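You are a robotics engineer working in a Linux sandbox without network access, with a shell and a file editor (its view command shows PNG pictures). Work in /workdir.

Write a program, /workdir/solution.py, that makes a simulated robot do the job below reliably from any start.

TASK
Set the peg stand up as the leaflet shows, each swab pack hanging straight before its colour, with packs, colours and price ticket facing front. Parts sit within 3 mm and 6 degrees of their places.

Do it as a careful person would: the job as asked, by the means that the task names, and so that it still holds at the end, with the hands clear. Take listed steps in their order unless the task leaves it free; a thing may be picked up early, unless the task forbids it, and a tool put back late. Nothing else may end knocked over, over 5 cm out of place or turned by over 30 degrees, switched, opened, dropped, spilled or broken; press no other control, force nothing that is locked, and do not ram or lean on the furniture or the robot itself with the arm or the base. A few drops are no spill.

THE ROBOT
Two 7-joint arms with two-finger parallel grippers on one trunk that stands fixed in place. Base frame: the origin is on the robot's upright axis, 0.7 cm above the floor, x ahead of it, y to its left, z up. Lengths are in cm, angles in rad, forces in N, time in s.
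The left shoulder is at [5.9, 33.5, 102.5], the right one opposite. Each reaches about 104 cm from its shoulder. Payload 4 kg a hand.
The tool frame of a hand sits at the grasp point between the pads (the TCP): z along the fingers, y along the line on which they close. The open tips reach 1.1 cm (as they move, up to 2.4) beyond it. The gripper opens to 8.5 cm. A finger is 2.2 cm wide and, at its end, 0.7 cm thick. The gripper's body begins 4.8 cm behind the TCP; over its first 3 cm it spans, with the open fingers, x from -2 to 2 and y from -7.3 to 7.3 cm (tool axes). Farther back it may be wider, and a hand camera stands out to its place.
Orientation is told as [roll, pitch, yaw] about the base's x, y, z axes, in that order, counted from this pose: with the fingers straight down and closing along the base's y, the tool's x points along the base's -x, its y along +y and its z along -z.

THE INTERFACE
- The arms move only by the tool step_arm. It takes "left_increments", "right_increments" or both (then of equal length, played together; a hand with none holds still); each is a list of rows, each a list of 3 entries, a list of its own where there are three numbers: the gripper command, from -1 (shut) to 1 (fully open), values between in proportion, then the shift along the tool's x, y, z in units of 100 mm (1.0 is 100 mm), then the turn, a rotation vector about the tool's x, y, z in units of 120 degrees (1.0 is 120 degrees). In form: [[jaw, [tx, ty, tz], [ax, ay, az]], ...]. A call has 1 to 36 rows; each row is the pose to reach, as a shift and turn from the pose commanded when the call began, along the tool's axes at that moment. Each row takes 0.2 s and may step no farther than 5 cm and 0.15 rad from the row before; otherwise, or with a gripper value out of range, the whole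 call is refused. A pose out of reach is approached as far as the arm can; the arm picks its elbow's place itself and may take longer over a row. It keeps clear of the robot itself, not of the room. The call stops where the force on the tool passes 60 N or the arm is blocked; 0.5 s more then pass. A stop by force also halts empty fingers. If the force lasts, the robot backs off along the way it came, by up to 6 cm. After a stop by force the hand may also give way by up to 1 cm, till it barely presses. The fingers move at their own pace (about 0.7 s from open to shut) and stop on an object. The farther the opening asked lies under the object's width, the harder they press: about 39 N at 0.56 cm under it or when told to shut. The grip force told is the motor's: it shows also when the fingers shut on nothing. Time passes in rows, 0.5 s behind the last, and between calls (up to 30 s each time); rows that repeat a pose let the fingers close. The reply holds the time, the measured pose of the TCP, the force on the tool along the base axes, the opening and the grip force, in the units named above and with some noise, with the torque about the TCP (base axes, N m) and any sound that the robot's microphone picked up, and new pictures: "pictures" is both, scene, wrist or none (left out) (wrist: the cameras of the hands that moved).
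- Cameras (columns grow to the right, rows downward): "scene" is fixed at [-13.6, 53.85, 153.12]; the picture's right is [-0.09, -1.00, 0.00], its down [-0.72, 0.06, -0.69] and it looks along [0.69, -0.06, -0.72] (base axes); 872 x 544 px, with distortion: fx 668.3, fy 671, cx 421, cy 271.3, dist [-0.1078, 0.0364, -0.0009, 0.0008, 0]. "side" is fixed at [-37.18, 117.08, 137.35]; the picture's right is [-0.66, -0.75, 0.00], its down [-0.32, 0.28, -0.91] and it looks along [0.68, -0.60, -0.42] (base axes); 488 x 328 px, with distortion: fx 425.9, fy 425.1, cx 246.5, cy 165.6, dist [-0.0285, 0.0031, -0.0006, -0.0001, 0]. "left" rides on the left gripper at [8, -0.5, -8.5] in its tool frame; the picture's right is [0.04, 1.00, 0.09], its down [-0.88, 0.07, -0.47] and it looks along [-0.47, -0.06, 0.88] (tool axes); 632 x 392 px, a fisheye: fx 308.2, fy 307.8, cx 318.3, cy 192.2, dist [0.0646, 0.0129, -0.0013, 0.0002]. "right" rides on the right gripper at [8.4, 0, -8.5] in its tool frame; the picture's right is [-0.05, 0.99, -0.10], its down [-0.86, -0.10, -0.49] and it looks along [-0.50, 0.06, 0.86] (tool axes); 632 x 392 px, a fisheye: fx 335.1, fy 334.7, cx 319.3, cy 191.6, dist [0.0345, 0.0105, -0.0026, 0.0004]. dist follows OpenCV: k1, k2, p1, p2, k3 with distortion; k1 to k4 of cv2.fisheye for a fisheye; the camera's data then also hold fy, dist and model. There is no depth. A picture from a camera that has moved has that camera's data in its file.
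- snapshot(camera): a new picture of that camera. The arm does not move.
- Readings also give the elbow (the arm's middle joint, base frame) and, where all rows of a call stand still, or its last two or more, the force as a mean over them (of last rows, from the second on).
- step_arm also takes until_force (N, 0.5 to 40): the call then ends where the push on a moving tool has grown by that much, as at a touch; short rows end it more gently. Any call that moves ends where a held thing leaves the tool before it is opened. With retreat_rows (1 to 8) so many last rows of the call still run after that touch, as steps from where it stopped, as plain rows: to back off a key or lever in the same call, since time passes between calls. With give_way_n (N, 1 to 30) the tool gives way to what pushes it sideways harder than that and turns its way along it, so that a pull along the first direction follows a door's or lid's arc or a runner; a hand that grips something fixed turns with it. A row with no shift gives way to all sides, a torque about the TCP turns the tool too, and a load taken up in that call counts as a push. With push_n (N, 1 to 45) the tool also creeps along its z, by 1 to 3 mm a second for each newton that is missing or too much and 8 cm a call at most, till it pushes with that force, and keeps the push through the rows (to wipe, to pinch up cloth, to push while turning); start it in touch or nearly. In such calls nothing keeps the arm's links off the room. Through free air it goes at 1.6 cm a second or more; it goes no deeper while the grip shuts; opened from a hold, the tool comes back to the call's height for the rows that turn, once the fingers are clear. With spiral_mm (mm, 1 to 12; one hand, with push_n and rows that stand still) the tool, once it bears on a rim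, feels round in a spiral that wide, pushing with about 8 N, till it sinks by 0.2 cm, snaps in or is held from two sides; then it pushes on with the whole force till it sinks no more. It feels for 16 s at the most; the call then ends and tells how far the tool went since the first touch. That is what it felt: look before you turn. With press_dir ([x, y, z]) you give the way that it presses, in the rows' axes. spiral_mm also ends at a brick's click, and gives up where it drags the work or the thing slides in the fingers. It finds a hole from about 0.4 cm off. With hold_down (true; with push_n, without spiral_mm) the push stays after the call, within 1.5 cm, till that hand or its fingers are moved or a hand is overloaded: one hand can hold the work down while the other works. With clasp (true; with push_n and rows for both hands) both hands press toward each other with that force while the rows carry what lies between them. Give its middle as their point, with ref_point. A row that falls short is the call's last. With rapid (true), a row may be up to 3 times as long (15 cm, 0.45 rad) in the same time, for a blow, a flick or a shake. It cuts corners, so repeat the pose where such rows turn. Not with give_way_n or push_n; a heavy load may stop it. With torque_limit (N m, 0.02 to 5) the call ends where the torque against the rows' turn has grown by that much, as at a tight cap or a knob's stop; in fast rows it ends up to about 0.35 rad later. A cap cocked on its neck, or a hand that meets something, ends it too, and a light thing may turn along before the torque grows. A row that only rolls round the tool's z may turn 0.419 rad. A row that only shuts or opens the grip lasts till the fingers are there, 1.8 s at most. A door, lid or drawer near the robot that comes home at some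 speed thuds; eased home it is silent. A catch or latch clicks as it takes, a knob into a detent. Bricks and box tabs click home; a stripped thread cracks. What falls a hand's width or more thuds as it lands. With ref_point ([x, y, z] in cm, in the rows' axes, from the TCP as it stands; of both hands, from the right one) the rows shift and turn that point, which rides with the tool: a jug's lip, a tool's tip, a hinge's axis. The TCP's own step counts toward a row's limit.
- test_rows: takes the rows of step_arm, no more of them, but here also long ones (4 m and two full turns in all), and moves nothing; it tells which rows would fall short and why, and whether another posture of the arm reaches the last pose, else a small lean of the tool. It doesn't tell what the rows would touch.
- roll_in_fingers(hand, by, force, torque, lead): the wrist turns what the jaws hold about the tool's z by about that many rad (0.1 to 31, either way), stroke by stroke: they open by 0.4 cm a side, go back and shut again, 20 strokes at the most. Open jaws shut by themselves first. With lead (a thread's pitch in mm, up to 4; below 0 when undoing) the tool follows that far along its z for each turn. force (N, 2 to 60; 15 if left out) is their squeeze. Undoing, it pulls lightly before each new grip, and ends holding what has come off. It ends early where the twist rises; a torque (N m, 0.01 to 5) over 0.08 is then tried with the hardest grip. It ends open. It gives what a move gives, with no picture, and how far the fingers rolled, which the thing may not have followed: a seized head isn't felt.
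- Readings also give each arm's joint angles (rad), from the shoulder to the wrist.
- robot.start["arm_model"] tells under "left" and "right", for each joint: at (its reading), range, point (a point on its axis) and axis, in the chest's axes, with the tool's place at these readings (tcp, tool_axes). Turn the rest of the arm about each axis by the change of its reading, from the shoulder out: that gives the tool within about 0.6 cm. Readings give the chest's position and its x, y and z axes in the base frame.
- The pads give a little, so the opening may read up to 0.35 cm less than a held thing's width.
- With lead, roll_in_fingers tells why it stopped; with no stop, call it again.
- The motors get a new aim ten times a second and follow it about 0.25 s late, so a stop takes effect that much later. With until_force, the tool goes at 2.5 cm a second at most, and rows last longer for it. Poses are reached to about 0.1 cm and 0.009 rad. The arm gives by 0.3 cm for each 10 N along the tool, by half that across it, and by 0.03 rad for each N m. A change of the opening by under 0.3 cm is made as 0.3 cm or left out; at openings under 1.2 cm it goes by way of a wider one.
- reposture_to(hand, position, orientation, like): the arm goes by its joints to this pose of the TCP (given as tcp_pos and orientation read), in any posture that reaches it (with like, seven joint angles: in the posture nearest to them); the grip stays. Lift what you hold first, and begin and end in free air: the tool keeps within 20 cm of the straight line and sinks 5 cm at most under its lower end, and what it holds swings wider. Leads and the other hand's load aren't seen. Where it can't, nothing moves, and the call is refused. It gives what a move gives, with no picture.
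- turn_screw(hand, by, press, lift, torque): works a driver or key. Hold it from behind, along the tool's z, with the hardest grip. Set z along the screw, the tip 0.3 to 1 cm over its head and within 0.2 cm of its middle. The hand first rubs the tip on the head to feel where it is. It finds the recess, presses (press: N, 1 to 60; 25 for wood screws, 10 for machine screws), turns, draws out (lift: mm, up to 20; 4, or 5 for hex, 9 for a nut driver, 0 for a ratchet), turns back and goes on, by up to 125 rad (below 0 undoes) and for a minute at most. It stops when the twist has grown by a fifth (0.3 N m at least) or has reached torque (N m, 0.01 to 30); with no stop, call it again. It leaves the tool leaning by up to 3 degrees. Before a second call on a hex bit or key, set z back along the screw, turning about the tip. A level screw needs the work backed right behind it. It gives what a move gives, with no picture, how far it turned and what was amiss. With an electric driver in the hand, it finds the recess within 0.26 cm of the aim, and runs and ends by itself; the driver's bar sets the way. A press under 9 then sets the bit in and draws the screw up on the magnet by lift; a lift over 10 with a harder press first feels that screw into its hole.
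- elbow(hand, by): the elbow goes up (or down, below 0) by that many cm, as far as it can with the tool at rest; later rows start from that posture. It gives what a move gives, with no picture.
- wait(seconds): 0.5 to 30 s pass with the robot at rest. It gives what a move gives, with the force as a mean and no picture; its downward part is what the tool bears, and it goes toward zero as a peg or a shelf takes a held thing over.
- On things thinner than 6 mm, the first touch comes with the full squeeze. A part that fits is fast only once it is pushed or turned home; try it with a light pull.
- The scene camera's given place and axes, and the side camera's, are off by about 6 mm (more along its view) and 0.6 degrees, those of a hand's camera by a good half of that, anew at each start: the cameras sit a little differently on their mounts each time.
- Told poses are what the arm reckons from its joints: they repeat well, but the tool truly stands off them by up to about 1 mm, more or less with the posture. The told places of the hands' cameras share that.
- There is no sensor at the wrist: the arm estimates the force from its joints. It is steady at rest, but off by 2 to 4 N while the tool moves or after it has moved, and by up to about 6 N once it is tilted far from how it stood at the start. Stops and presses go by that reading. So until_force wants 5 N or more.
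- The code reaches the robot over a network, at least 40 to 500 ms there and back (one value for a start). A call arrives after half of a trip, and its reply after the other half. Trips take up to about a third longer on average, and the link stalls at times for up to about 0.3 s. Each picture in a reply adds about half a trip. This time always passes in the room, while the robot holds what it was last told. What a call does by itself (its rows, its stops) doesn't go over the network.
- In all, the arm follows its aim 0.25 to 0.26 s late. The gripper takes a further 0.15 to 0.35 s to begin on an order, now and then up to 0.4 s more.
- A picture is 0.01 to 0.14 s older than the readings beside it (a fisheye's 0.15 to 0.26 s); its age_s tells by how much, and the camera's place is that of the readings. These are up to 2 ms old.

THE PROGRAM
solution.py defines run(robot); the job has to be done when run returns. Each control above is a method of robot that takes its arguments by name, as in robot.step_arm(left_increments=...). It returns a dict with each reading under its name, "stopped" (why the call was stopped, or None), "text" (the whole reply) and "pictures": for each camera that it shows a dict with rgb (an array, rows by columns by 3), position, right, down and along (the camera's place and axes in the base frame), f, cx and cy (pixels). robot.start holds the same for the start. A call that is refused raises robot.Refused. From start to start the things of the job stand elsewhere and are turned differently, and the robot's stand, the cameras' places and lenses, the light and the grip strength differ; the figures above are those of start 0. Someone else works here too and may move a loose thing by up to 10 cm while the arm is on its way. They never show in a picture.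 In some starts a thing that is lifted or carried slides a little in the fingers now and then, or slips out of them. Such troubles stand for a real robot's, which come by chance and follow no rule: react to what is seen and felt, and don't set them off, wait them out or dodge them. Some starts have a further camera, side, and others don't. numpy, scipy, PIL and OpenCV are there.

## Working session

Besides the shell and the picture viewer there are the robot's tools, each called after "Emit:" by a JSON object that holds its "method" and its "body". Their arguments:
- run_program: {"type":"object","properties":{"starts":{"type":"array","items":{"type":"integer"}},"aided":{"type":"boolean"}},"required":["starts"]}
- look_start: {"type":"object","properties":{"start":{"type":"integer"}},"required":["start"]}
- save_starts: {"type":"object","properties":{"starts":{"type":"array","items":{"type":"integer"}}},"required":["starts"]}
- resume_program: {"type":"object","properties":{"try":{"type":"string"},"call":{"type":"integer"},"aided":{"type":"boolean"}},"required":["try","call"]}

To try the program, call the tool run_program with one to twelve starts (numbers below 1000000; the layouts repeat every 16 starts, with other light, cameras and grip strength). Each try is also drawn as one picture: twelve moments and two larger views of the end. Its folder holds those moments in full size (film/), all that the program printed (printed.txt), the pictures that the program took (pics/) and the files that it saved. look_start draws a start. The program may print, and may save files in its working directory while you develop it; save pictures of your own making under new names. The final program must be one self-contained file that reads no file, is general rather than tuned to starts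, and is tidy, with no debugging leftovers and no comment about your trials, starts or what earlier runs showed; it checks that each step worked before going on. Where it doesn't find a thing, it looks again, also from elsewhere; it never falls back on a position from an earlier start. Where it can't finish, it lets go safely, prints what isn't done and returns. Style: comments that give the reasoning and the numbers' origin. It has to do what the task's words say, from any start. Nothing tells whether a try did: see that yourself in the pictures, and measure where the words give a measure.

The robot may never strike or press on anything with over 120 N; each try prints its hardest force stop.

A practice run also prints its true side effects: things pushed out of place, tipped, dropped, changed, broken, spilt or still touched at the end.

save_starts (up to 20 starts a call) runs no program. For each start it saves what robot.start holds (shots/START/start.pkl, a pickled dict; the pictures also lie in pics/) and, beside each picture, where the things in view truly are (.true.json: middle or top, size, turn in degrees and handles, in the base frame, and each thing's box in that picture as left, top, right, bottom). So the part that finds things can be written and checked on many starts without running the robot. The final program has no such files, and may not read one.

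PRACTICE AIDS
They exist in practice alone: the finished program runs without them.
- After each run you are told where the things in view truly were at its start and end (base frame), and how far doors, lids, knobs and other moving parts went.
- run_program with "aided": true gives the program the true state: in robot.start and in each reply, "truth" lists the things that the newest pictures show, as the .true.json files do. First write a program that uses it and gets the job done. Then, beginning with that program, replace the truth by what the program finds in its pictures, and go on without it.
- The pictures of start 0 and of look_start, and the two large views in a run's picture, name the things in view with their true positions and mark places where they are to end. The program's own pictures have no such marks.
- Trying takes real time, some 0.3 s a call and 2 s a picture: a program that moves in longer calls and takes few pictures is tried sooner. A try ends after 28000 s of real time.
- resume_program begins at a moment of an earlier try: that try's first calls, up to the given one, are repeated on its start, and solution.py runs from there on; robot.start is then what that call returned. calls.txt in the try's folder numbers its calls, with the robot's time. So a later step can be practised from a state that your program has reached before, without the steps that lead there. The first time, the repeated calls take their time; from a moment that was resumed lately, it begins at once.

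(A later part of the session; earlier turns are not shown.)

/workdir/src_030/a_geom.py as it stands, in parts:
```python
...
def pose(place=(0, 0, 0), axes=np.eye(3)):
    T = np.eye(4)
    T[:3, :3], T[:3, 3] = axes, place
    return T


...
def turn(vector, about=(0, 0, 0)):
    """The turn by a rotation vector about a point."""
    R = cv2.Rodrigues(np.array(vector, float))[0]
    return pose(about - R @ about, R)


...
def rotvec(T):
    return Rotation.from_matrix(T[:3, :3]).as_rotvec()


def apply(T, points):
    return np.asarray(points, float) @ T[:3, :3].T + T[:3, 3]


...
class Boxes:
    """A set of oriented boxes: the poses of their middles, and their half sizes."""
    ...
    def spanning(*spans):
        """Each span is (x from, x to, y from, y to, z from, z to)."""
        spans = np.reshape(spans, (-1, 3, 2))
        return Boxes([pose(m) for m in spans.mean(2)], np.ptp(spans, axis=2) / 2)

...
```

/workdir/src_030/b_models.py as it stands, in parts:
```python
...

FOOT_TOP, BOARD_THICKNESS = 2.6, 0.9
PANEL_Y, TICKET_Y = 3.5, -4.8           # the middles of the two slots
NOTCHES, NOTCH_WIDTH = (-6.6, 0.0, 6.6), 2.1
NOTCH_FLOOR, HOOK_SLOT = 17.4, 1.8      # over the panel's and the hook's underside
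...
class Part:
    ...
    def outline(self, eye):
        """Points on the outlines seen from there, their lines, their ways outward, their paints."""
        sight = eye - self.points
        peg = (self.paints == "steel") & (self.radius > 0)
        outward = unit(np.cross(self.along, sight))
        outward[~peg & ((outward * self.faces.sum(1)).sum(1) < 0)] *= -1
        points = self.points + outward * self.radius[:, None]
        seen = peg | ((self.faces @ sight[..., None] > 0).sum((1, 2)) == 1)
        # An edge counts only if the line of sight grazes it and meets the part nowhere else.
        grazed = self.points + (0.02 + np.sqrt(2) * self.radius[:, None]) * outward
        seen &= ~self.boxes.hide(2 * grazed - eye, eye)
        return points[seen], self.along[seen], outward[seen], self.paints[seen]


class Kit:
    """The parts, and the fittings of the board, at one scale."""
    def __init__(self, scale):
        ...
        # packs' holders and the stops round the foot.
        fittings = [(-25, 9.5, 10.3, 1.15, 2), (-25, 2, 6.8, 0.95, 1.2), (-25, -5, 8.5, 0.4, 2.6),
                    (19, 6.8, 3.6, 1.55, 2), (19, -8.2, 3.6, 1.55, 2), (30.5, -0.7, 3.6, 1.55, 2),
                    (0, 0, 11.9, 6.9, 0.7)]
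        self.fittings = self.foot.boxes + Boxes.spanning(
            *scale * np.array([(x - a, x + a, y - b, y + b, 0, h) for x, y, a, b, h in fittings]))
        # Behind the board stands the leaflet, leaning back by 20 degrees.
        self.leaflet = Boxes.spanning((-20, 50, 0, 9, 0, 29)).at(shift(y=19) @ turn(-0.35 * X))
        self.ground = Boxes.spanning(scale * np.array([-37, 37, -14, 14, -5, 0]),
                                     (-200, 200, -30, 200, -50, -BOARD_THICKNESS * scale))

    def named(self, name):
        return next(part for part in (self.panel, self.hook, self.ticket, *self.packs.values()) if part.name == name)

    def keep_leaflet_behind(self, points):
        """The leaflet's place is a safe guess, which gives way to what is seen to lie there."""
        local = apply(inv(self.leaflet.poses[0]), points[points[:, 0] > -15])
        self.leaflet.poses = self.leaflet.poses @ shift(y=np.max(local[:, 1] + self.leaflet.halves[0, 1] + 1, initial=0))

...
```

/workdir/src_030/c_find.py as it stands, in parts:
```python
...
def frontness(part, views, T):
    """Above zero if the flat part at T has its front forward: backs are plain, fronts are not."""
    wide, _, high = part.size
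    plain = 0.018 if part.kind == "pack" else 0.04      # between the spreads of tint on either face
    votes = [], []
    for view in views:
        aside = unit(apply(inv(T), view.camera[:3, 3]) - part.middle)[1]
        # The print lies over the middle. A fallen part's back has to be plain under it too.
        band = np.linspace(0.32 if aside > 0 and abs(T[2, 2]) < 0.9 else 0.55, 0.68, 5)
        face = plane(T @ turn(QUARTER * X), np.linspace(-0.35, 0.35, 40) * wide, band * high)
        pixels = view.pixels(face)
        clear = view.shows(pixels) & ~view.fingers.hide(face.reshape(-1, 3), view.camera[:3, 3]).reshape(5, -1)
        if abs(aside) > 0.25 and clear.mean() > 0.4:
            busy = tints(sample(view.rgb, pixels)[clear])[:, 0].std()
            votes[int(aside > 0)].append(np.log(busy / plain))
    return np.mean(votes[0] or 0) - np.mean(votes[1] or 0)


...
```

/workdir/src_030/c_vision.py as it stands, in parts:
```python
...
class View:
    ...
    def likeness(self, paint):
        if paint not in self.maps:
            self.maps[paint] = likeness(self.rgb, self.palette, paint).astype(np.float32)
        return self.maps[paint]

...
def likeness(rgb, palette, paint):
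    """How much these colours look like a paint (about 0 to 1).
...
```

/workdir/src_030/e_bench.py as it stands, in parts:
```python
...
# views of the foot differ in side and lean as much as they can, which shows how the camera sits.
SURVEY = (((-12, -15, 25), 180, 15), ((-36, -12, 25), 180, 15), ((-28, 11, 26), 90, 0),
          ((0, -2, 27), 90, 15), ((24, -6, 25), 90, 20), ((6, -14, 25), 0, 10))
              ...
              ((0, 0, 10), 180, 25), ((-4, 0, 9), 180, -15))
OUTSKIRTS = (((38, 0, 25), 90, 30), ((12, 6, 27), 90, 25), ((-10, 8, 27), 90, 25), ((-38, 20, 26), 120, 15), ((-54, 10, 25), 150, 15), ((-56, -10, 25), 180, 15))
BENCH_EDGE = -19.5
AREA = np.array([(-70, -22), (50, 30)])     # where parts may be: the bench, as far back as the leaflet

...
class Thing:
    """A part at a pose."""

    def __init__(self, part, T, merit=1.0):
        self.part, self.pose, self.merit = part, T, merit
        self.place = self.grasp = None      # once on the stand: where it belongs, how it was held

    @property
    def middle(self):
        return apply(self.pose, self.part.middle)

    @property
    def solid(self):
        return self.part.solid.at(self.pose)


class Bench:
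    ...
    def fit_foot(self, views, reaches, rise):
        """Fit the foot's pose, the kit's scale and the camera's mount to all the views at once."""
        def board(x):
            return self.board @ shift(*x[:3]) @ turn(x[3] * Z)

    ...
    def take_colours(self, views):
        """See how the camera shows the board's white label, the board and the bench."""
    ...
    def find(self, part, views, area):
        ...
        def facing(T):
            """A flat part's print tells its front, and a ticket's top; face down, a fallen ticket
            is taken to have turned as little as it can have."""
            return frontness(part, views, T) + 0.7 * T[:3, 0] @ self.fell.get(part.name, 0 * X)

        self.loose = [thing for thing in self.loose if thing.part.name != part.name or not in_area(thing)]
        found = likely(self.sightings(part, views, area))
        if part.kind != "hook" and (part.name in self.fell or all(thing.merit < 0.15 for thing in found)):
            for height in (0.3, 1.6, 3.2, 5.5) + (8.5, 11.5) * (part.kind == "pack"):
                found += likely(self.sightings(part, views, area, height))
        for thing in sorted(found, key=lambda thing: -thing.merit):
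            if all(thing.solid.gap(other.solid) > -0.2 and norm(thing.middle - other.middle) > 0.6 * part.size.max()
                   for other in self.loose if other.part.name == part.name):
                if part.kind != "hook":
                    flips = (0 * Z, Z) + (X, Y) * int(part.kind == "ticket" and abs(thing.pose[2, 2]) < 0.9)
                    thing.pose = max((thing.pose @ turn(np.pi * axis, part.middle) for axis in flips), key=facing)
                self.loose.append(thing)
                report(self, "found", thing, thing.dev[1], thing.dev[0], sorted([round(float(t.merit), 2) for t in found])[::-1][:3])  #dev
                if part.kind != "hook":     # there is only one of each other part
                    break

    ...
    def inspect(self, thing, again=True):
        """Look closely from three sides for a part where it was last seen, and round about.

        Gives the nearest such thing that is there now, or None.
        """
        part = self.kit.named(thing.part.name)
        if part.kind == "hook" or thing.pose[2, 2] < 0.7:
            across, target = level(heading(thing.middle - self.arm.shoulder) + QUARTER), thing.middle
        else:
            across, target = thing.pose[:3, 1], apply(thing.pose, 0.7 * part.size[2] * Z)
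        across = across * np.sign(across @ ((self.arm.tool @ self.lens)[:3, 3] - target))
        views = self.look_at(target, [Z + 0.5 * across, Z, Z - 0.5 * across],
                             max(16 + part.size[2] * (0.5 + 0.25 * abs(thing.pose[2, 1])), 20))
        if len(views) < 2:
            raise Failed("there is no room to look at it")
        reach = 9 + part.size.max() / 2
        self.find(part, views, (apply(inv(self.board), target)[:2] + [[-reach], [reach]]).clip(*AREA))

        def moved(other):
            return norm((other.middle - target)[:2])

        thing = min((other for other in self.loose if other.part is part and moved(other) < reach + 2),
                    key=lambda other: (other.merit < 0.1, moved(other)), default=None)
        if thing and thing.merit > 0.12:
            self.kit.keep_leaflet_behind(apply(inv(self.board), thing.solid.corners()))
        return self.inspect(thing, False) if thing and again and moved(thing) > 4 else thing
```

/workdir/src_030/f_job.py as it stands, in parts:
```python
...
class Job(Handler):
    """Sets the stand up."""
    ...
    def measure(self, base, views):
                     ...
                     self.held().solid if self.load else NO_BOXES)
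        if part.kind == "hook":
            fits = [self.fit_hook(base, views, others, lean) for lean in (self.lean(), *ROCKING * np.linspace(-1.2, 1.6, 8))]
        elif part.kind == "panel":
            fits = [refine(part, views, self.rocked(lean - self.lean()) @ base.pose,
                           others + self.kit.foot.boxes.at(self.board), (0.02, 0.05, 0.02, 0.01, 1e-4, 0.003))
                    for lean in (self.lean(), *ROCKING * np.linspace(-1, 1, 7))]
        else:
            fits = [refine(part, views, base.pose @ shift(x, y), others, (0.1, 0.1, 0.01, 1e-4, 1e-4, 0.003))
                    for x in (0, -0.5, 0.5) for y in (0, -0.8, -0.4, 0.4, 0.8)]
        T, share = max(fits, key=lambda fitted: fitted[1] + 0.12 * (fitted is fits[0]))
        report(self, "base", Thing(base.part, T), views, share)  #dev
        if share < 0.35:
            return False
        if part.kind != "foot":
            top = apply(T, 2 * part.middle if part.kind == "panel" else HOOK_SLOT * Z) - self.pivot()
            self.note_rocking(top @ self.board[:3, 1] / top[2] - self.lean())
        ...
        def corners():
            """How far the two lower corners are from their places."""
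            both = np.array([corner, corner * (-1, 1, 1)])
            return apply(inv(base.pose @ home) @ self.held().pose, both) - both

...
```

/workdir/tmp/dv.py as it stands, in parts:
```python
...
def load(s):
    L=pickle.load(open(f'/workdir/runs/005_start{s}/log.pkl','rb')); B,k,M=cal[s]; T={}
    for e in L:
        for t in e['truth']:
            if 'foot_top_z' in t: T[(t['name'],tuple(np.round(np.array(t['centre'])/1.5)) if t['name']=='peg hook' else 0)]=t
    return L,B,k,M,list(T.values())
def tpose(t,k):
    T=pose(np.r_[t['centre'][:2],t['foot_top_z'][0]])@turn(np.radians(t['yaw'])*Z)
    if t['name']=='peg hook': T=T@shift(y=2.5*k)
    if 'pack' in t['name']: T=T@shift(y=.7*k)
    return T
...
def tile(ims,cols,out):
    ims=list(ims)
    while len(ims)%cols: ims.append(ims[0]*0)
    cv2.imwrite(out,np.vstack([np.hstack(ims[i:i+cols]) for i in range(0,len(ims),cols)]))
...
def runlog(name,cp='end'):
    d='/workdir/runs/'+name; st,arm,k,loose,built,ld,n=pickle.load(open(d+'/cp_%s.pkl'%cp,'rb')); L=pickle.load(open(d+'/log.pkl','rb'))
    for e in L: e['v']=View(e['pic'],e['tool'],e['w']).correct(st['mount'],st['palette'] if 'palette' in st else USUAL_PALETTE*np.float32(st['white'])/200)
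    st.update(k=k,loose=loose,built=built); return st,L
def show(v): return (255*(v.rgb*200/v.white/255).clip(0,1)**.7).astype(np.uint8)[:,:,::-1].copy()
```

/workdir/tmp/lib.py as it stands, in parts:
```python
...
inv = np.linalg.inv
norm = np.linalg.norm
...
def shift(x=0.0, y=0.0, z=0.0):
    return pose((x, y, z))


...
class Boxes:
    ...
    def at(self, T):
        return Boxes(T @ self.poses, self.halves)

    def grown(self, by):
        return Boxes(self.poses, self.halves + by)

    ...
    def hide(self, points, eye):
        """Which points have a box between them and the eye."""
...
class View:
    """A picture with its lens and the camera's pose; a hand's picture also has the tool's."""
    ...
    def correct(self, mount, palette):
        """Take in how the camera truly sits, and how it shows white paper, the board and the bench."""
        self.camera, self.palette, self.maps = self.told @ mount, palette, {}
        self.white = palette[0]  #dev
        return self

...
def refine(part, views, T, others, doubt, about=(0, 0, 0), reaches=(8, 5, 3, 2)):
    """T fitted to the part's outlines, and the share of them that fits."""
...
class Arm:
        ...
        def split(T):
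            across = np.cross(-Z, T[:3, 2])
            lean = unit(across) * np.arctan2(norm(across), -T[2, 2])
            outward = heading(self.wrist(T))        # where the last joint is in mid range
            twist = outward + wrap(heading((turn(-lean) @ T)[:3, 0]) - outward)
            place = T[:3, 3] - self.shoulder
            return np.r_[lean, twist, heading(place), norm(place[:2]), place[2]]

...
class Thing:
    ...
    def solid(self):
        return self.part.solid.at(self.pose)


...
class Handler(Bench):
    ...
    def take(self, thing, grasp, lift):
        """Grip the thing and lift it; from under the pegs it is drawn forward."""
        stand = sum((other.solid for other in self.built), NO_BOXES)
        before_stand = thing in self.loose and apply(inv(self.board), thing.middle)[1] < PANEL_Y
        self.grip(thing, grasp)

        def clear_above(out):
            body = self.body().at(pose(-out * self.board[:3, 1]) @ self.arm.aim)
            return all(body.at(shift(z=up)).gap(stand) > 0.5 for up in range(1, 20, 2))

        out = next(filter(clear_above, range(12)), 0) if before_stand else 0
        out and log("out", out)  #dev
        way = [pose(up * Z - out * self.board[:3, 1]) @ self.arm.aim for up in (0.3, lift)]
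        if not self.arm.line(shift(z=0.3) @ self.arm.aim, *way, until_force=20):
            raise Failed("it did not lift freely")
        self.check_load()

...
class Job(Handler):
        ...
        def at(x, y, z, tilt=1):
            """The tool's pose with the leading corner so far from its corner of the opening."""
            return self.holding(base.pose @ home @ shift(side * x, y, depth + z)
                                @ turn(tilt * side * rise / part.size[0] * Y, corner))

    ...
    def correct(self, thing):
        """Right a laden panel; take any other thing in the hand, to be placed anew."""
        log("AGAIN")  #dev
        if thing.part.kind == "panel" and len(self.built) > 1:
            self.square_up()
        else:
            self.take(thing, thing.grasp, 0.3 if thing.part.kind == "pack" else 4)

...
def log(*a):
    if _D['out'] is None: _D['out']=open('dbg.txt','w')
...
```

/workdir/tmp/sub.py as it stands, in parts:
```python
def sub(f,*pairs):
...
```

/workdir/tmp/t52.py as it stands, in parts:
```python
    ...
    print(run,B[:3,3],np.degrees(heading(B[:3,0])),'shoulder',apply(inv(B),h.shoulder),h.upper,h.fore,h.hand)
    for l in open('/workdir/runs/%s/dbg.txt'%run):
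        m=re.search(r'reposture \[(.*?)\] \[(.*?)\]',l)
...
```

View /workdir/tmp/a.jpg

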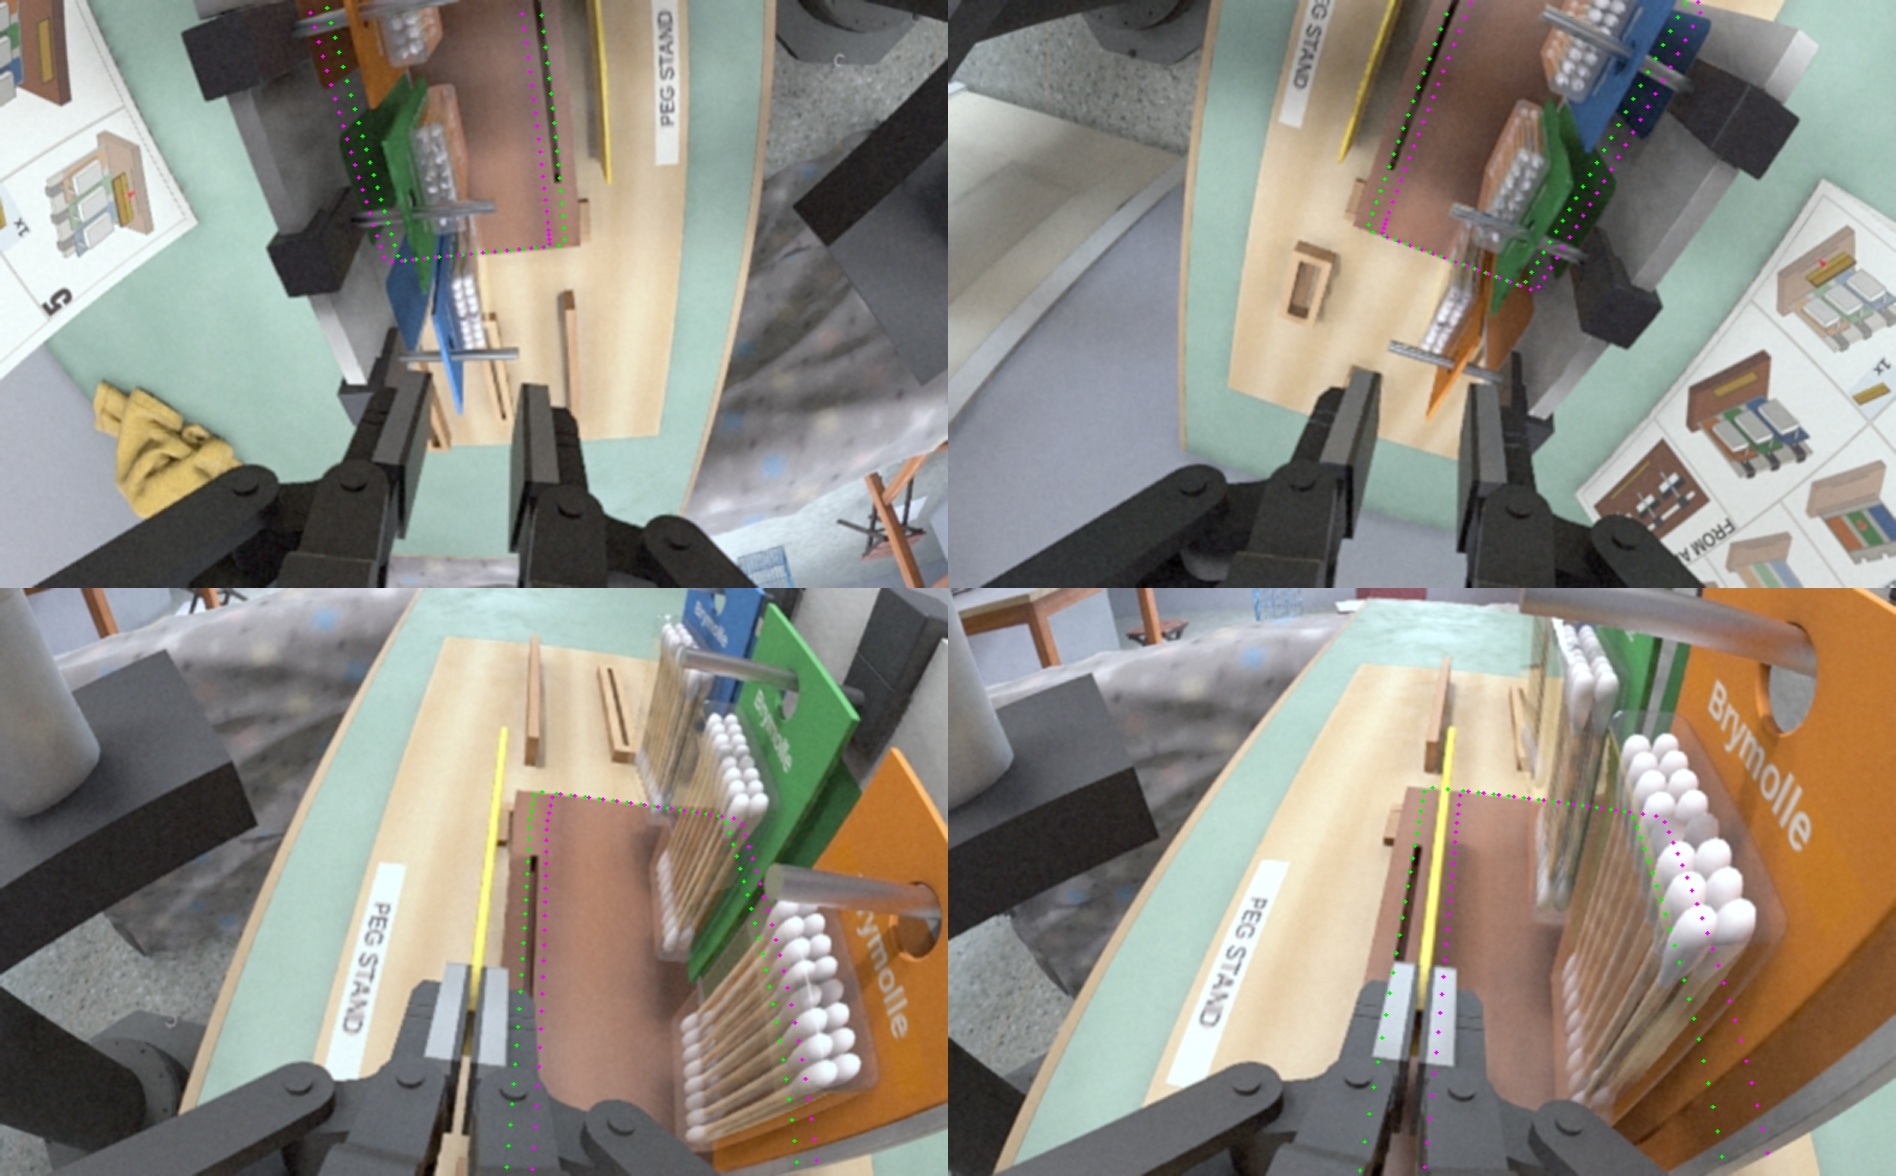

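```bash
cd /workdir && cat src/a_geom.py | sed -n 75,158p; cat tmp/reg.py; cat tmp/t42.py | head -40
```

```text
def between(A, B, step, angle, sink=np.inf):
    """Poses on the straight way from A (left out) to B, at most step and angle apart, and each
    at most sink under the one before."""
    way, spin = B[:3, 3] - A[:3, 3], rotvec(inv(A) @ B)
    n = int(max(norm(way) / step, norm(spin) / angle, -way[2] / sink)) + 1
    return [pose(way * k / n) @ A @ turn(spin * k / n) for k in range(1, n + 1)]


class Boxes:
    """A set of oriented boxes: the poses of their middles, and their half sizes."""

    def __init__(self, poses, halves):
        self.poses, self.halves = np.reshape(poses, (-1, 4, 4)), np.reshape(halves, (-1, 3))

    @staticmethod
    def spanning(*spans):
        """Each span is (x from, x to, y from, y to, z from, z to)."""
        spans = np.reshape(spans, (-1, 3, 2))
        return Boxes([pose(m) for m in spans.mean(2)], np.ptp(spans, axis=2) / 2)

    def __add__(self, other):
        return Boxes(np.r_[self.poses, other.poses], np.r_[self.halves, other.halves])

    def at(self, T):
        return Boxes(T @ self.poses, self.halves)

    def grown(self, by):
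        return Boxes(self.poses, self.halves + by)

    def corners(self):
        signs = np.array(list(itertools.product((-1, 1), repeat=3)))
        return np.concatenate([apply(T, signs * h) for T, h in zip(self.poses, self.halves)])

    def hold(self, points):
        """Which points lie in a box."""
        local = (np.asarray(points) - self.poses[:, None, :3, 3]) @ self.poses[:, :3, :3]
        return (abs(local) <= self.halves[:, None]).all(2).any(0)

    def edges(self, step):
        """Pieces of the whole's outer edges: middle, extent and the two faces' normals."""
        for (T, half), i, signs in itertools.product(zip(self.poses, self.halves), range(3),
                                                     itertools.product((-1, 1), repeat=2)):
            faces = np.delete(T[:3, :3].T, i, 0) * np.c_[[*signs]]
            n = int(2 * half[i] / step) + 2
            for t in np.linspace(-half[i], half[i], 2 * n + 1)[1::2]:
                point = T[:3, 3] + np.delete(half, i) @ faces + t * T[:3, i]
                if not self.hold(point + 0.001 * np.array([(1, 1), (1, -1), (-1, 1)]) @ faces).any():
                    yield point, T[:3, i] * 2 * half[i] / n, faces

    def gap(self, other):
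        """The least room between two sets, by separating axes; below 0 where they overlap."""
        if not len(self.poses) or not len(other.poses):
            return np.inf
        a, b = np.broadcast_arrays(self.poses[:, None, :3, :3].swapaxes(2, 3),
                                   other.poses[None, :, :3, :3].swapaxes(2, 3))
        crossed = np.cross(a[:, :, :, None], b[:, :, None]).reshape(*a.shape[:2], 9, 3)
        # The small addend gives parallel edges, which have no cross product, a valid axis.
        axes = np.concatenate([a, b, unit(crossed + 1e-6)], axis=2)
        apart = other.poses[None, :, :3, 3] - self.poses[:, None, :3, 3]
        room = (abs(axes @ apart[..., None])[..., 0]
                - (abs(axes @ a.swapaxes(2, 3)) * self.halves[:, None, None]).sum(3)
                - (abs(axes @ b.swapaxes(2, 3)) * other.halves[None, :, None]).sum(3))
        return room.max(2).min()

    def hide(self, points, eye):
        """Which points have a box between them and the eye."""
        axes, middles = self.poses[:, :3, :3], self.poses[:, None, :3, 3]
        start, way = (points - middles) @ axes, (eye - points) @ axes + 1e-12
        ends = np.stack([(s * self.halves[:, None] - start) / way for s in (-1, 1)])
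        enter, leave = ends.min(0).max(2), ends.max(0).min(2)
        return (np.maximum(enter, 0) < np.minimum(leave, 1)).any(0)


NO_BOXES = Boxes([], [])


class Failed(Exception):
    """A step did not work; the text says what was seen or felt."""


class Hopeless(Failed):
    """The same, where another attempt would go just the same way."""


# reg.py lib glob... : survey + inspect regression on recorded runs
import sys,glob,pickle,importlib,time,multiprocessing as mp,numpy as np,cv2
cv2.setNumThreads(1); M=importlib.import_module(sys.argv[1]); M.log=M.report=lambda *a:None; inv=np.linalg.inv; norm=np.linalg.norm
class R: start=pickle.load(open('/workdir/shots/0/start.pkl','rb'))
def mid(t,k):
    C=t.part.solid.corners(); return M.apply(t.pose,(C.min(0)+C.max(0))/2 if t.part.kind!='pack' else np.array([0,-.7,5.6])*k)
def score(J,tr,lim):
    key=tr['name'].split()[-1] if 'pack' not in tr['name'] else tr['name'].split()[0]
    F=[t for t in J.loose if key in t.part.name]; t=min(F,key=lambda t:norm(mid(t,J.kit.scale)-tr['centre']),default=None)
    e=99 if t is None else norm(mid(t,J.kit.scale)-tr['centre'])
    if e>5: return key[:2]+'MISS',None
    flip=tr['tilt']<20 and abs(M.wrap(M.heading(t.pose[:3,0])-np.radians(tr['yaw'])))>.3
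    return '%s%d'%(key[0],100*t.merit)+('(e%.1f)'%e if e>lim else '')+('FLIP' if flip and lim<1 else ''),t
def one(d):
    L=pickle.load(open(d+'/log.pkl','rb')); st,_,k,*_=pickle.load(open(d+'/cp_board.pkl','rb')); J=M.Job(R); J.board=st['board']@M.shift(.5,-.6,.5)@M.turn(.02*M.Z)
    V=[M.View(e['pic'],e['tool'],e['w']) for e in L[:6]]; sh=J.fit_foot(V,(30, 22, 15, 10, 6, 4, 3, 2),2)
    if hasattr(J,'take_colours'): J.take_colours(V); pal=J.palette
    else: pal=st['white'] if 'white' in st else st['palette'][0]; V=[v.correct(J.mount,pal) for v in V]
    J.take_stock(V); T={(t['name'],tuple(np.round(np.array(t['centre'])/2))):t for e in L[:6] for t in e['truth'] if t['name'].split()[-1] in('hook','pack','panel','ticket')}
    S=[score(J,t,1.5) for _,t in sorted(T.items(),key=lambda a:a[0][0])]; out='%s f%d %s'%(d.split('/')[-1].replace('start',''),100*sh,' '.join(s for s,_ in S))
    out+=''.join(' +%s%d'%(t.part.name[0],100*t.merit) for t in J.loose if all(t is not x for _,x in S))+' |'
    J.board,J.kit,J.mount=st['board'],M.Kit(k),st['mount']; E=[e for e in L if 'inspect' in e['tag']]; i=0; n=0
    while i+2<len(E) and n<11:
        G=E[i:i+3]
        if L.index(G[2],0) -L.index(G[0],0)!=2 if False else G[2]['n']-G[0]['n']>9: i+=1; continue
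        i+=3; V=[M.View(e['pic'],e['tool'],e['w']).correct(J.mount,pal) for e in G]
        C=[t for t in G[1]['truth'] if t['name'].split()[-1] in('hook','pack','panel','ticket') and (t['tilt']<10 or 'hook' in t['name']) and t['centre'][2]<J.board[2,3]+9.8]
        off=lambda t:sum(norm(v.pixels(np.array([t['centre']])+(0,0,.2*t['size'][2]))[0]-(316,165)) for v in V)
        tr=min(C,key=off,default=None)
        if tr is None or off(tr)>420: continue
        name=tr['name'].replace('swab ','').replace('back ','').replace('peg ','').replace('price ',''); J.loose=[]; n+=1
        J.find(J.kit.named(name),V,(M.apply(inv(J.board),tr['centre'])[:2]+[[-9],[9]]).clip(*M.AREA)); out+=' '+score(J,tr,.35)[0]
    return out
if __name__=='__main__':
    D={}
    for g in sys.argv[2:]:
        for d in sorted(glob.glob('/workdir/runs/'+g)): D.setdefault(d.split('start')[1],d)
    with mp.Pool(2) as p:
        for o in p.imap(one,D.values()): print(o,flush=True)
from t31 import *
J=job('021_start8'); lib.log=lambda *a:None; k=J.kit.scale
print([(t.part.name,(inv(J.board)@t.pose)[:3,3].round()) for t in J.loose+J.built])
for v in OUTSKIRTS:
    T=J.board@hand_pose(*v); print(v,J.arm.posture(T)[1],J.arm.posture(J.arm.within_reach(T))[1],J.room([T]))
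goals=[b.pose@h for b,h in J.places('hook')]
for th in [t for t in J.loose if t.part.kind=='hook']:
    t=time.time(); c,g,r=J.plan(th,goals); print(c,g.rough,r is not None,time.time()-t)
rng=np.random.default_rng(0); J.loose=[t for t in J.loose if t.part.kind!='hook']; p=J.kit.hook; G=grasps(p,k); N=len(G); G+=rough_grasps(p,k); n=0; bad=[]; peg=0
t=time.time()
while n<250:
    xy=rng.uniform((-45,-16),(20,18)); i=rng.integers(5); T=J.board@shift(*xy,J.kit.floor(xy))@turn(rng.uniform(0,7)*Z)@p.stances[i][0]
    if p.solid.at(shift(z=.05)@T).gap(J.obstacles()+(J.kit.ground+J.kit.leaflet).at(J.board))<0: continue
    n+=1; e=[np.isfinite(J.effort(T,g)) for g in G]
    if not any(e): bad.append((xy.round().tolist(),int(i)))
    elif not any(e[:N]): peg+=1
print(n,peg,len(bad),bad,time.time()-t)
```

```bash
cd /workdir && cp tmp/lib.py tmp/lib30.py && cd tmp && python - <<'E'
from sub import *
sub('../src/b_models.py',("        seen &= ~self.boxes.hide(2 * grazed - eye, eye)\n","        seen &= (self.paints == \"slot\") | ~self.boxes.hide(2 * grazed - eye, eye)\n"))
E
cd .. && sh mk.sh && cd tmp && cat > t54.py <<'E'
import sys,glob,pickle,importlib,re,multiprocessing as mp,numpy as np,cv2
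cv2.setNumThreads(1); M=importlib.import_module(sys.argv[1]); M.log=M.report=lambda *a:None; inv=np.linalg.inv; norm=np.linalg.norm
from dv import tpose
def sets(d):
    L=pickle.load(open(d+'/log.pkl','rb')); st,_,k,*_=pickle.load(open(d+'/cp_board.pkl','rb')); K=M.Kit(k)
    for n in sorted({int(m.group(1)) for m in re.finditer(r'\[(\d+) \d+s\] #\d+ base foot',open(d+'/dbg.txt').read())}):
        E=[e for e in L if e['n']<=n][-2:]; E=E if 'review' in E[0]['tag'] and 'review' in E[1]['tag'] else E[1:]
        O=M.NO_BOXES; near=0
        for t in E[-1]['truth']:
            if t['name'].split()[-1] in('hook','pack','panel','ticket') and t['tilt']<20:
                T=tpose(t,k); O=O+K.named(t['name'].replace('swab ','').replace('back ','').replace('peg ','').replace('price ','')).solid.at(T); near+=abs((inv(st['board'])@T)[0,3])<9
        f=[t for t in E[-1]['truth'] if 'foot' in t['name']][0]
        yield n,('review' if len(E)>1 else 'seat' if 'check_load' in E[0]['tag'] else 'tap')+('1' if near<3 else '4' if near<6 else '8'),[M.View(e['pic'],e['tool'],e['w']).correct(st['mount'],st['palette']) for e in E],O,K,st['board'],np.array(f['centre'])
def one(d):
    out=[]
    for n,tag,V,O,K,B,c in list(sets(d))[:14]:
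        F=[M.refine(K.foot,V,B@M.shift(x,y),O.grown(float(sys.argv[2])),(0.1, 0.1, 0.01, 1e-4, 1e-4, 0.003)) for x in (0,) for y in (0,-.8,.8,1.8)]
        err=[((T[:3,3]-c)@B[:3,:3])[:2] for T,_ in F]
        out.append((tag,d.split('/')[-1],n,F[0][1],max([s for (T,s),e in zip(F,err) if norm(e)>.4]+[0]),*err[0]))
    return out
if __name__=='__main__':
    with mp.Pool(2) as p: R=sum(p.map(one,sorted(glob.glob('/workdir/runs/03[01]_*'))),[])
    for tag in sorted({r[0] for r in R}):
        A=np.array([r[3:] for r in R if r[0]==tag]); m=A[:,0]-A[:,1]; w=[r for r in R if r[0]==tag][m.argmin()]
        print(tag,len(A),'true min/med %.2f %.2f false max %.2f margin min %.2f'%(A[:,0].min(),np.median(A[:,0]),A[:,1].max(),m.min()),w[1:3],'err mean',A[:,2:].mean(0).round(3),'sd',A[:,2:].std(0).round(3))
E
time python t54.py lib30 0; python t54.py lib 0.1
```

```text
review1 17 true min/med 0.77 0.88 false max 0.80 margin min 0.13 ('031_start296', 66) err mean [-0.   -0.02] sd [0.05 0.07]
review4 23 true min/med 0.71 0.88 false max 0.81 margin min 0.07 ('030_start34', 176) err mean [-0.02 -0.01] sd [0.08 0.06]
review8 52 true min/med 0.49 0.86 false max 0.81 margin min -0.11 ('031_start301', 481) err mean [0.02 0.01] sd [0.07 0.06]
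seat1 18 true min/med 0.55 0.69 false max 0.58 margin min 0.11 ('031_start299', 52) err mean [0.1  0.08] sd [0.07 0.07]
seat4 3 true min/med 0.65 0.71 false max 0.53 margin min 0.12 ('030_start25', 51) err mean [0.04 0.03] sd [0.09 0.06]
seat8 19 true min/med 0.78 0.92 false max 0.97 margin min -0.07 ('031_start297', 319) err mean [-0.02 -0.02] sd [0.11 0.04]
tap1 17 true min/med 0.67 0.77 false max 0.59 margin min 0.15 ('030_start206', 47) err mean [0.07 0.06] sd [0.05 0.06]
tap4 3 true min/med 0.77 0.78 false max 0.54 margin min 0.26 ('031_start303', 46) err mean [0.07 0.02] sd [0.06 0.04]
tap8 20 true min/med 0.85 0.90 false max 0.82 margin min 0.07 ('030_start34', 292) err mean [-0.01 -0.04] sd [0.1  0.05]
review1 17 true min/med 0.61 0.78 false max 0.46 margin min 0.19 ('030_start98', 65) err mean [0.01 0.  ] sd [0.06 0.06]
review4 23 true min/med 0.61 0.77 false max 0.44 margin min 0.21 ('030_start98', 183) err mean [-0.01 -0.01] sd [0.09 0.06]
review8 52 true min/med 0.45 0.78 false max 0.54 margin min 0.03 ('031_start300', 498) err mean [0.03 0.01] sd [0.07 0.06]
seat1 18 true min/med 0.58 0.69 false max 0.38 margin min 0.30 ('031_start301', 54) err mean [0.11 0.06] sd [0.07 0.07]
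seat4 3 true min/med 0.69 0.75 false max 0.35 margin min 0.38 ('031_start297', 51) err mean [0.04 0.02] sd [0.09 0.07]
seat8 19 true min/med 0.45 0.87 false max 0.50 margin min 0.02 ('031_start300', 471) err mean [-0.01 -0.02] sd [0.12 0.04]
tap1 17 true min/med 0.62 0.73 false max 0.39 margin min 0.34 ('031_start302', 47) err mean [0.09 0.04] sd [0.05 0.06]
tap4 3 true min/med 0.69 0.76 false max 0.33 margin min 0.40 ('031_start297', 46) err mean [0.08 0.01] sd [0.06 0.05]
tap8 20 true min/med 0.79 0.86 false max 0.45 margin min 0.35 ('030_start25', 350) err mean [-0.02 -0.01] sd [0.09 0.05]
real	0m9.497s
user	0m14.931s
sys	0m2.450s
```

```bash
cd /workdir/tmp && cat > t55.py <<'E'
import sys,glob,pickle,importlib,re,multiprocessing as mp,numpy as np,cv2
cv2.setNumThreads(1); inv=np.linalg.inv; norm=np.linalg.norm; np.set_printoptions(precision=3,suppress=True,linewidth=200)
class R: start=pickle.load(open('/workdir/shots/0/start.pkl','rb'))
def one(d):
  out=[]; L=pickle.load(open(d+'/log.pkl','rb')); st,_,k,*_=pickle.load(open(d+'/cp_board.pkl','rb'))
  for lib in sys.argv[1:]:
    M=importlib.import_module(lib); M.log=M.report=lambda *a:None
    J=M.Job(R); J.board=st['board']@M.shift(1.5,-1.6,.8)@M.turn(.03*M.Z)
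    E=[e for e in L if 'find_board' in e['tag']]; V=[M.View(e['pic'],e['tool'],e['w']) for e in E]; s0=J.fit_foot(V[:6],(30, 22, 15, 10, 6, 4, 3, 2),2)
    J.take_colours(V[:6]); [v.correct(J.mount,J.palette) for v in V]
    J.fit_foot(V,(14, 9, 6, 4, 3, 2),2); dz=J.board[2,3]-st['board'][2,3]; J.board[2,3]=st['board'][2,3]; s=J.fit_foot(V,(14, 9, 6, 4, 3, 2),.01)
    f=[t for t in E[-1]['truth'] if 'foot' in t['name']][0]
    out.append([s0,s,dz,*((J.board[:3,3]-f['centre'])@J.board[:3,:3])[:2],22*J.kit.scale-max(f['size']),*J.mount[:3,3],*np.degrees(M.rotvec(J.mount))])
  return out
if __name__=='__main__':
    with mp.Pool(2) as p: A=np.array(p.map(one,sorted(glob.glob('/workdir/runs/03[01]_*')+glob.glob('/workdir/runs/02[157]_*'))))
    print(len(A))
    for i in range(2): print('mean',A[:,i].mean(0),'\nsd  ',A[:,i].std(0),'\nmin',A[:,i,:2].min(0))
    print('diff',(A[:,1]-A[:,0]).mean(0),'\n    ',abs(A[:,1]-A[:,0]).max(0))
E
python t55.py lib30 lib
```

```text
39
mean [ 0.751  0.722  0.053  0.103 -0.054 -0.133 -0.039 -0.083  0.246 -0.164  0.169 -0.066] 
sd   [0.043 0.036 0.124 0.426 0.24  0.757 0.244 0.221 0.372 0.192 0.249 0.219] 
min [0.583 0.613]
mean [ 0.813  0.759  0.067 -0.002 -0.006  0.047 -0.03  -0.073  0.211 -0.149  0.145 -0.054] 
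sd   [0.019 0.025 0.084 0.057 0.064 0.069 0.242 0.235 0.357 0.199 0.261 0.231] 
min [0.773 0.679]
diff [ 0.062  0.038  0.015 -0.104  0.048  0.18   0.009  0.01  -0.035  0.015 -0.024  0.012] 
     [0.222 0.177 0.306 1.91  1.025 3.487 0.066 0.147 0.307 0.233 0.125 0.172]
```

```bash
cd /workdir/tmp && cat > t56.py <<'E'
from dv import *
st,L=runlog(sys.argv[1],'board'); print(st['palette']); V=[e['v'] for e in L[:3]]
tile([show(v) for v in V]+[cv2.cvtColor(np.uint8(255*v.likeness(sys.argv[2])),cv2.COLOR_GRAY2BGR) for v in V],3,'a.jpg')
E
python t56.py 031_start295 yellow
```

```text
[[265.35 251.29 250.85]
 [298.41 243.63 187.41]
 [255.19 281.19 261.41]]
```

View /workdir/tmp/a.jpg

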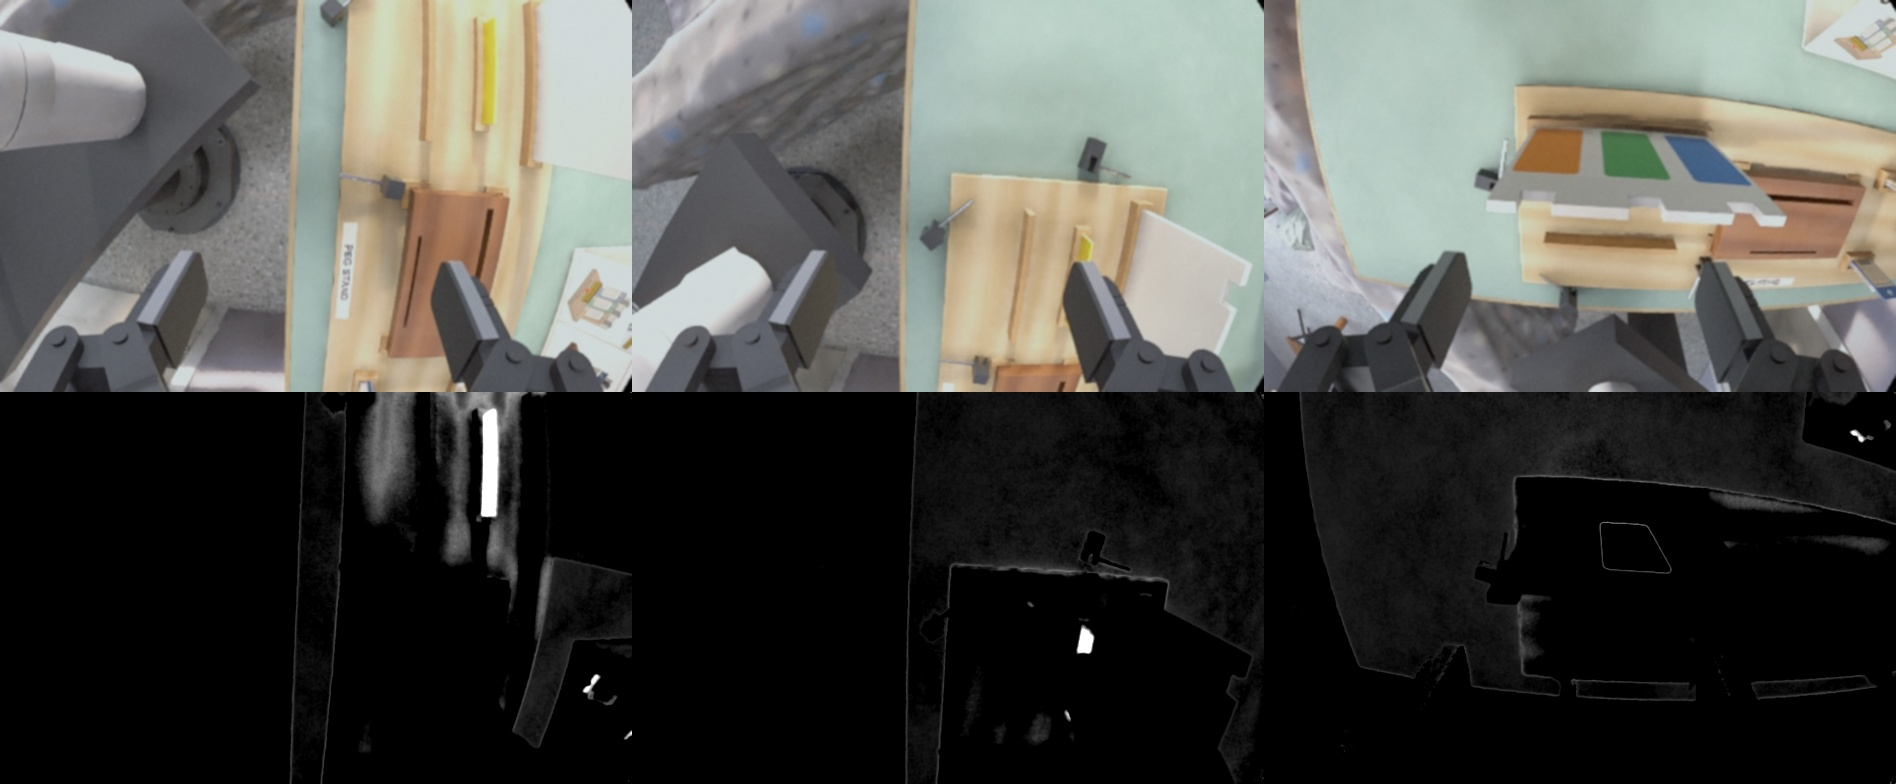

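```bash
cd /workdir/tmp && python - <<'E'
from sub import *
sub('../src/b_models.py',
("FOOT_TOP, BOARD_THICKNESS = 2.6, 0.9\n","FOOT_TOP, BOARD_THICKNESS = 2.6, 0.9\nWALL_X = 50                             # the bench ends at a wall, this far to the right\n"),
("""        self.ground = Boxes.spanning(scale * np.array([-37, 37, -14, 14, -5, 0]),
                                     (-200, 200, -30, 200, -50, -BOARD_THICKNESS * scale))
""","""        self.ground = Boxes.spanning(scale * np.array([-37, 37, -14, 14, -5, 0]),
                                     (-200, 200, -30, 200, -50, -BOARD_THICKNESS * scale),
                                     (WALL_X, 200, -200, 200, -50, 200))
"""))
sub('../src/e_bench.py',("((-36, -12, 25), 180, 15)","((-36, -7, 25), 180, 15)"),("(((38, 0, 25), 90, 30)","(((36, 0, 25), 90, 30)"),
("[(-70, -22), (50, 30)]","[(-70, -22), (WALL_X, 30)]"),
('''            """A flat part's print tells its front, and a ticket's top; face down, a fallen ticket
            is taken to have turned as little as it can have."""
            return frontness(part, views, T) + 0.7 * T[:3, 0] @ self.fell.get(part.name, 0 * X)
''','''            """A flat part's print tells its front, and a ticket's top. Failing that, a ticket is
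            taken to be upright, or to have turned in its fall as little as it can have."""
            return frontness(part, views, T) + 0.2 * T[2, 2] + 0.4 * T[:3, 0] @ self.fell.get(part.name, 0 * X)
'''),
('''int(part.kind == "ticket" and abs(thing.pose[2, 2]) < 0.9)''','''(part.kind == "ticket")'''),
("""        thing = min((other for other in self.loose if other.part is part and moved(other) < reach + 2),
                    key=lambda other: (other.merit < 0.1, moved(other)), default=None)
        if thing and thing.merit > 0.12:
            self.kit.keep_leaflet_behind(apply(inv(self.board), thing.solid.corners()))
        return self.inspect(thing, False) if thing and again and moved(thing) > 4 else thing
""","""        thing = min((other for other in self.loose if other.part is part and moved(other) < reach + 2),
                    key=lambda other: (other.merit < 0.1, moved(other)), default=None)
        if not thing:
            return None
        if thing.merit > 0.12:
            self.kit.keep_leaflet_behind(apply(inv(self.board), thing.solid.corners()))
        edge_on = part.kind != "hook" and thing.standing and abs(thing.pose[:3, 1] @ across) < 0.85
        return self.inspect(thing, False) if again and (edge_on or moved(thing) > 4) else thing
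"""),
("""        if part.kind == "hook" or thing.pose[2, 2] < 0.7:
""","""        if part.kind == "hook" or not thing.standing:
"""),
("apply(thing.pose, 0.7 * part.size[2] * Z)","thing.middle + 0.2 * part.size[2] * Z"),
("""    @property
    def solid(self):""","""    @property
    def standing(self):
        return abs(self.pose[2, 2]) > 0.7

    @property
    def solid(self):"""))
sub('../src/c_find.py',
("""        # The print lies over the middle. A fallen part's back has to be plain under it too.
        band = np.linspace(0.32 if aside > 0 and abs(T[2, 2]) < 0.9 else 0.55, 0.68, 5)
""","""        # The print lies over the middle. A ticket's back has to be plain under it too.
        band = np.linspace(0.38 if aside > 0 and part.kind == "ticket" else 0.55, 0.62, 5)
"""))
sub('../src/f_job.py',
("base.pose @ shift(x, y), others, (0.1","base.pose @ shift(x, y), others.grown(0.1), (0.1"))
E
cd .. && sh mk.sh && cd tmp && cat > t57.py <<'E'
from dv import *
import glob,re,multiprocessing as mp,lib
lib.log=lib.report=lambda *a:None; cv2.setNumThreads(1)
def one(d):
    L=pickle.load(open(d+'/log.pkl','rb')); st,_,k,*_=pickle.load(open(d+'/cp_board.pkl','rb')); K=Kit(k); out=[]
    if 'palette' not in st: return out
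    for m in re.finditer(r'\[(\d+) \d+s\] #\d+ (review|found) (ticket|panel|\w+ pack) m([\d.]+) \[(.*?)\] \[(.*?)\] ([\d.]+).*yaw (.*)',open(d+'/dbg.txt').read()):
        n=int(m[1]); p=K.named(m[3])
        if float(m[7])<.6 or n<20 or (m[2]=='review' and p.kind!='ticket'): continue
        E=[e for e in L if e['n']<=n][-(2 if m[2]=='review' else 3):]
        if not all('inspect' in e['tag'] or 'review' in e['tag'] for e in E): continue
        V=[View(e['pic'],e['tool'],e['w']).correct(st['mount'],st['palette']) for e in E]
        T=st['board']@pose(np.array(m[5].split(),float))@turn(np.radians(np.array(m[6].split(),float)))
        out.append((m[2]+' '+p.kind+('' if abs(T[2,2])>.9 else ' flat'),d.split('/')[-1],n,[frontness(p,V,T@turn(np.pi*a,p.middle)) for a in (0*Z,Z,X,Y)],m[8]))
    return out
with mp.Pool(2) as p: R=sum(p.map(one,sorted(glob.glob('/workdir/runs/03*')+glob.glob('/workdir/runs/02[0-9]_*'))),[])
for tag in sorted({r[0] for r in R}):
    S=[r for r in R if r[0]==tag]; A=np.array([r[3] for r in S]); print(tag,len(A),'med',np.median(A,0),'max',A.max(0))
    for i in np.argsort(A[:,0])[:4 if tag!='found ticket flat' else 20]: print('    ',S[i][1:3],A[i],S[i][4])
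E
python t57.py
```

```text
multiprocessing.pool.RemoteTraceback: 
"""
Traceback (most recent call last):
  File "/workdir/tmp/t57.py", line 5, in one
    L=pickle.load(open(d+'/log.pkl','rb')); st,_,k,*_=pickle.load(open(d+'/cp_board.pkl','rb')); K=Kit(k); out=[]
                  ~~~~^^^^^^^^^^^^^^^^^^^
FileNotFoundError: [Errno 2] No such file or directory: '/workdir/runs/028_start211/log.pkl'
"""

The above exception was the direct cause of the following exception:

Traceback (most recent call last):
  File "/workdir/tmp/t57.py", line 16, in <module>
    with mp.Pool(2) as p: R=sum(p.map(one,sorted(glob.glob('/workdir/runs/03*')+glob.glob('/workdir/runs/02[0-9]_*'))),[])
                                ~~~~~^^^^^^^^^^^^^^^^^^^^^^^^^^^^^^^^^^^^^^^^^^^^^^^^^^^^^^^^^^^^^^^^^^^^^^^^^^^^^^^^^
FileNotFoundError: [Errno 2] No such file or directory: '/workdir/runs/028_start211/log.pkl'
```

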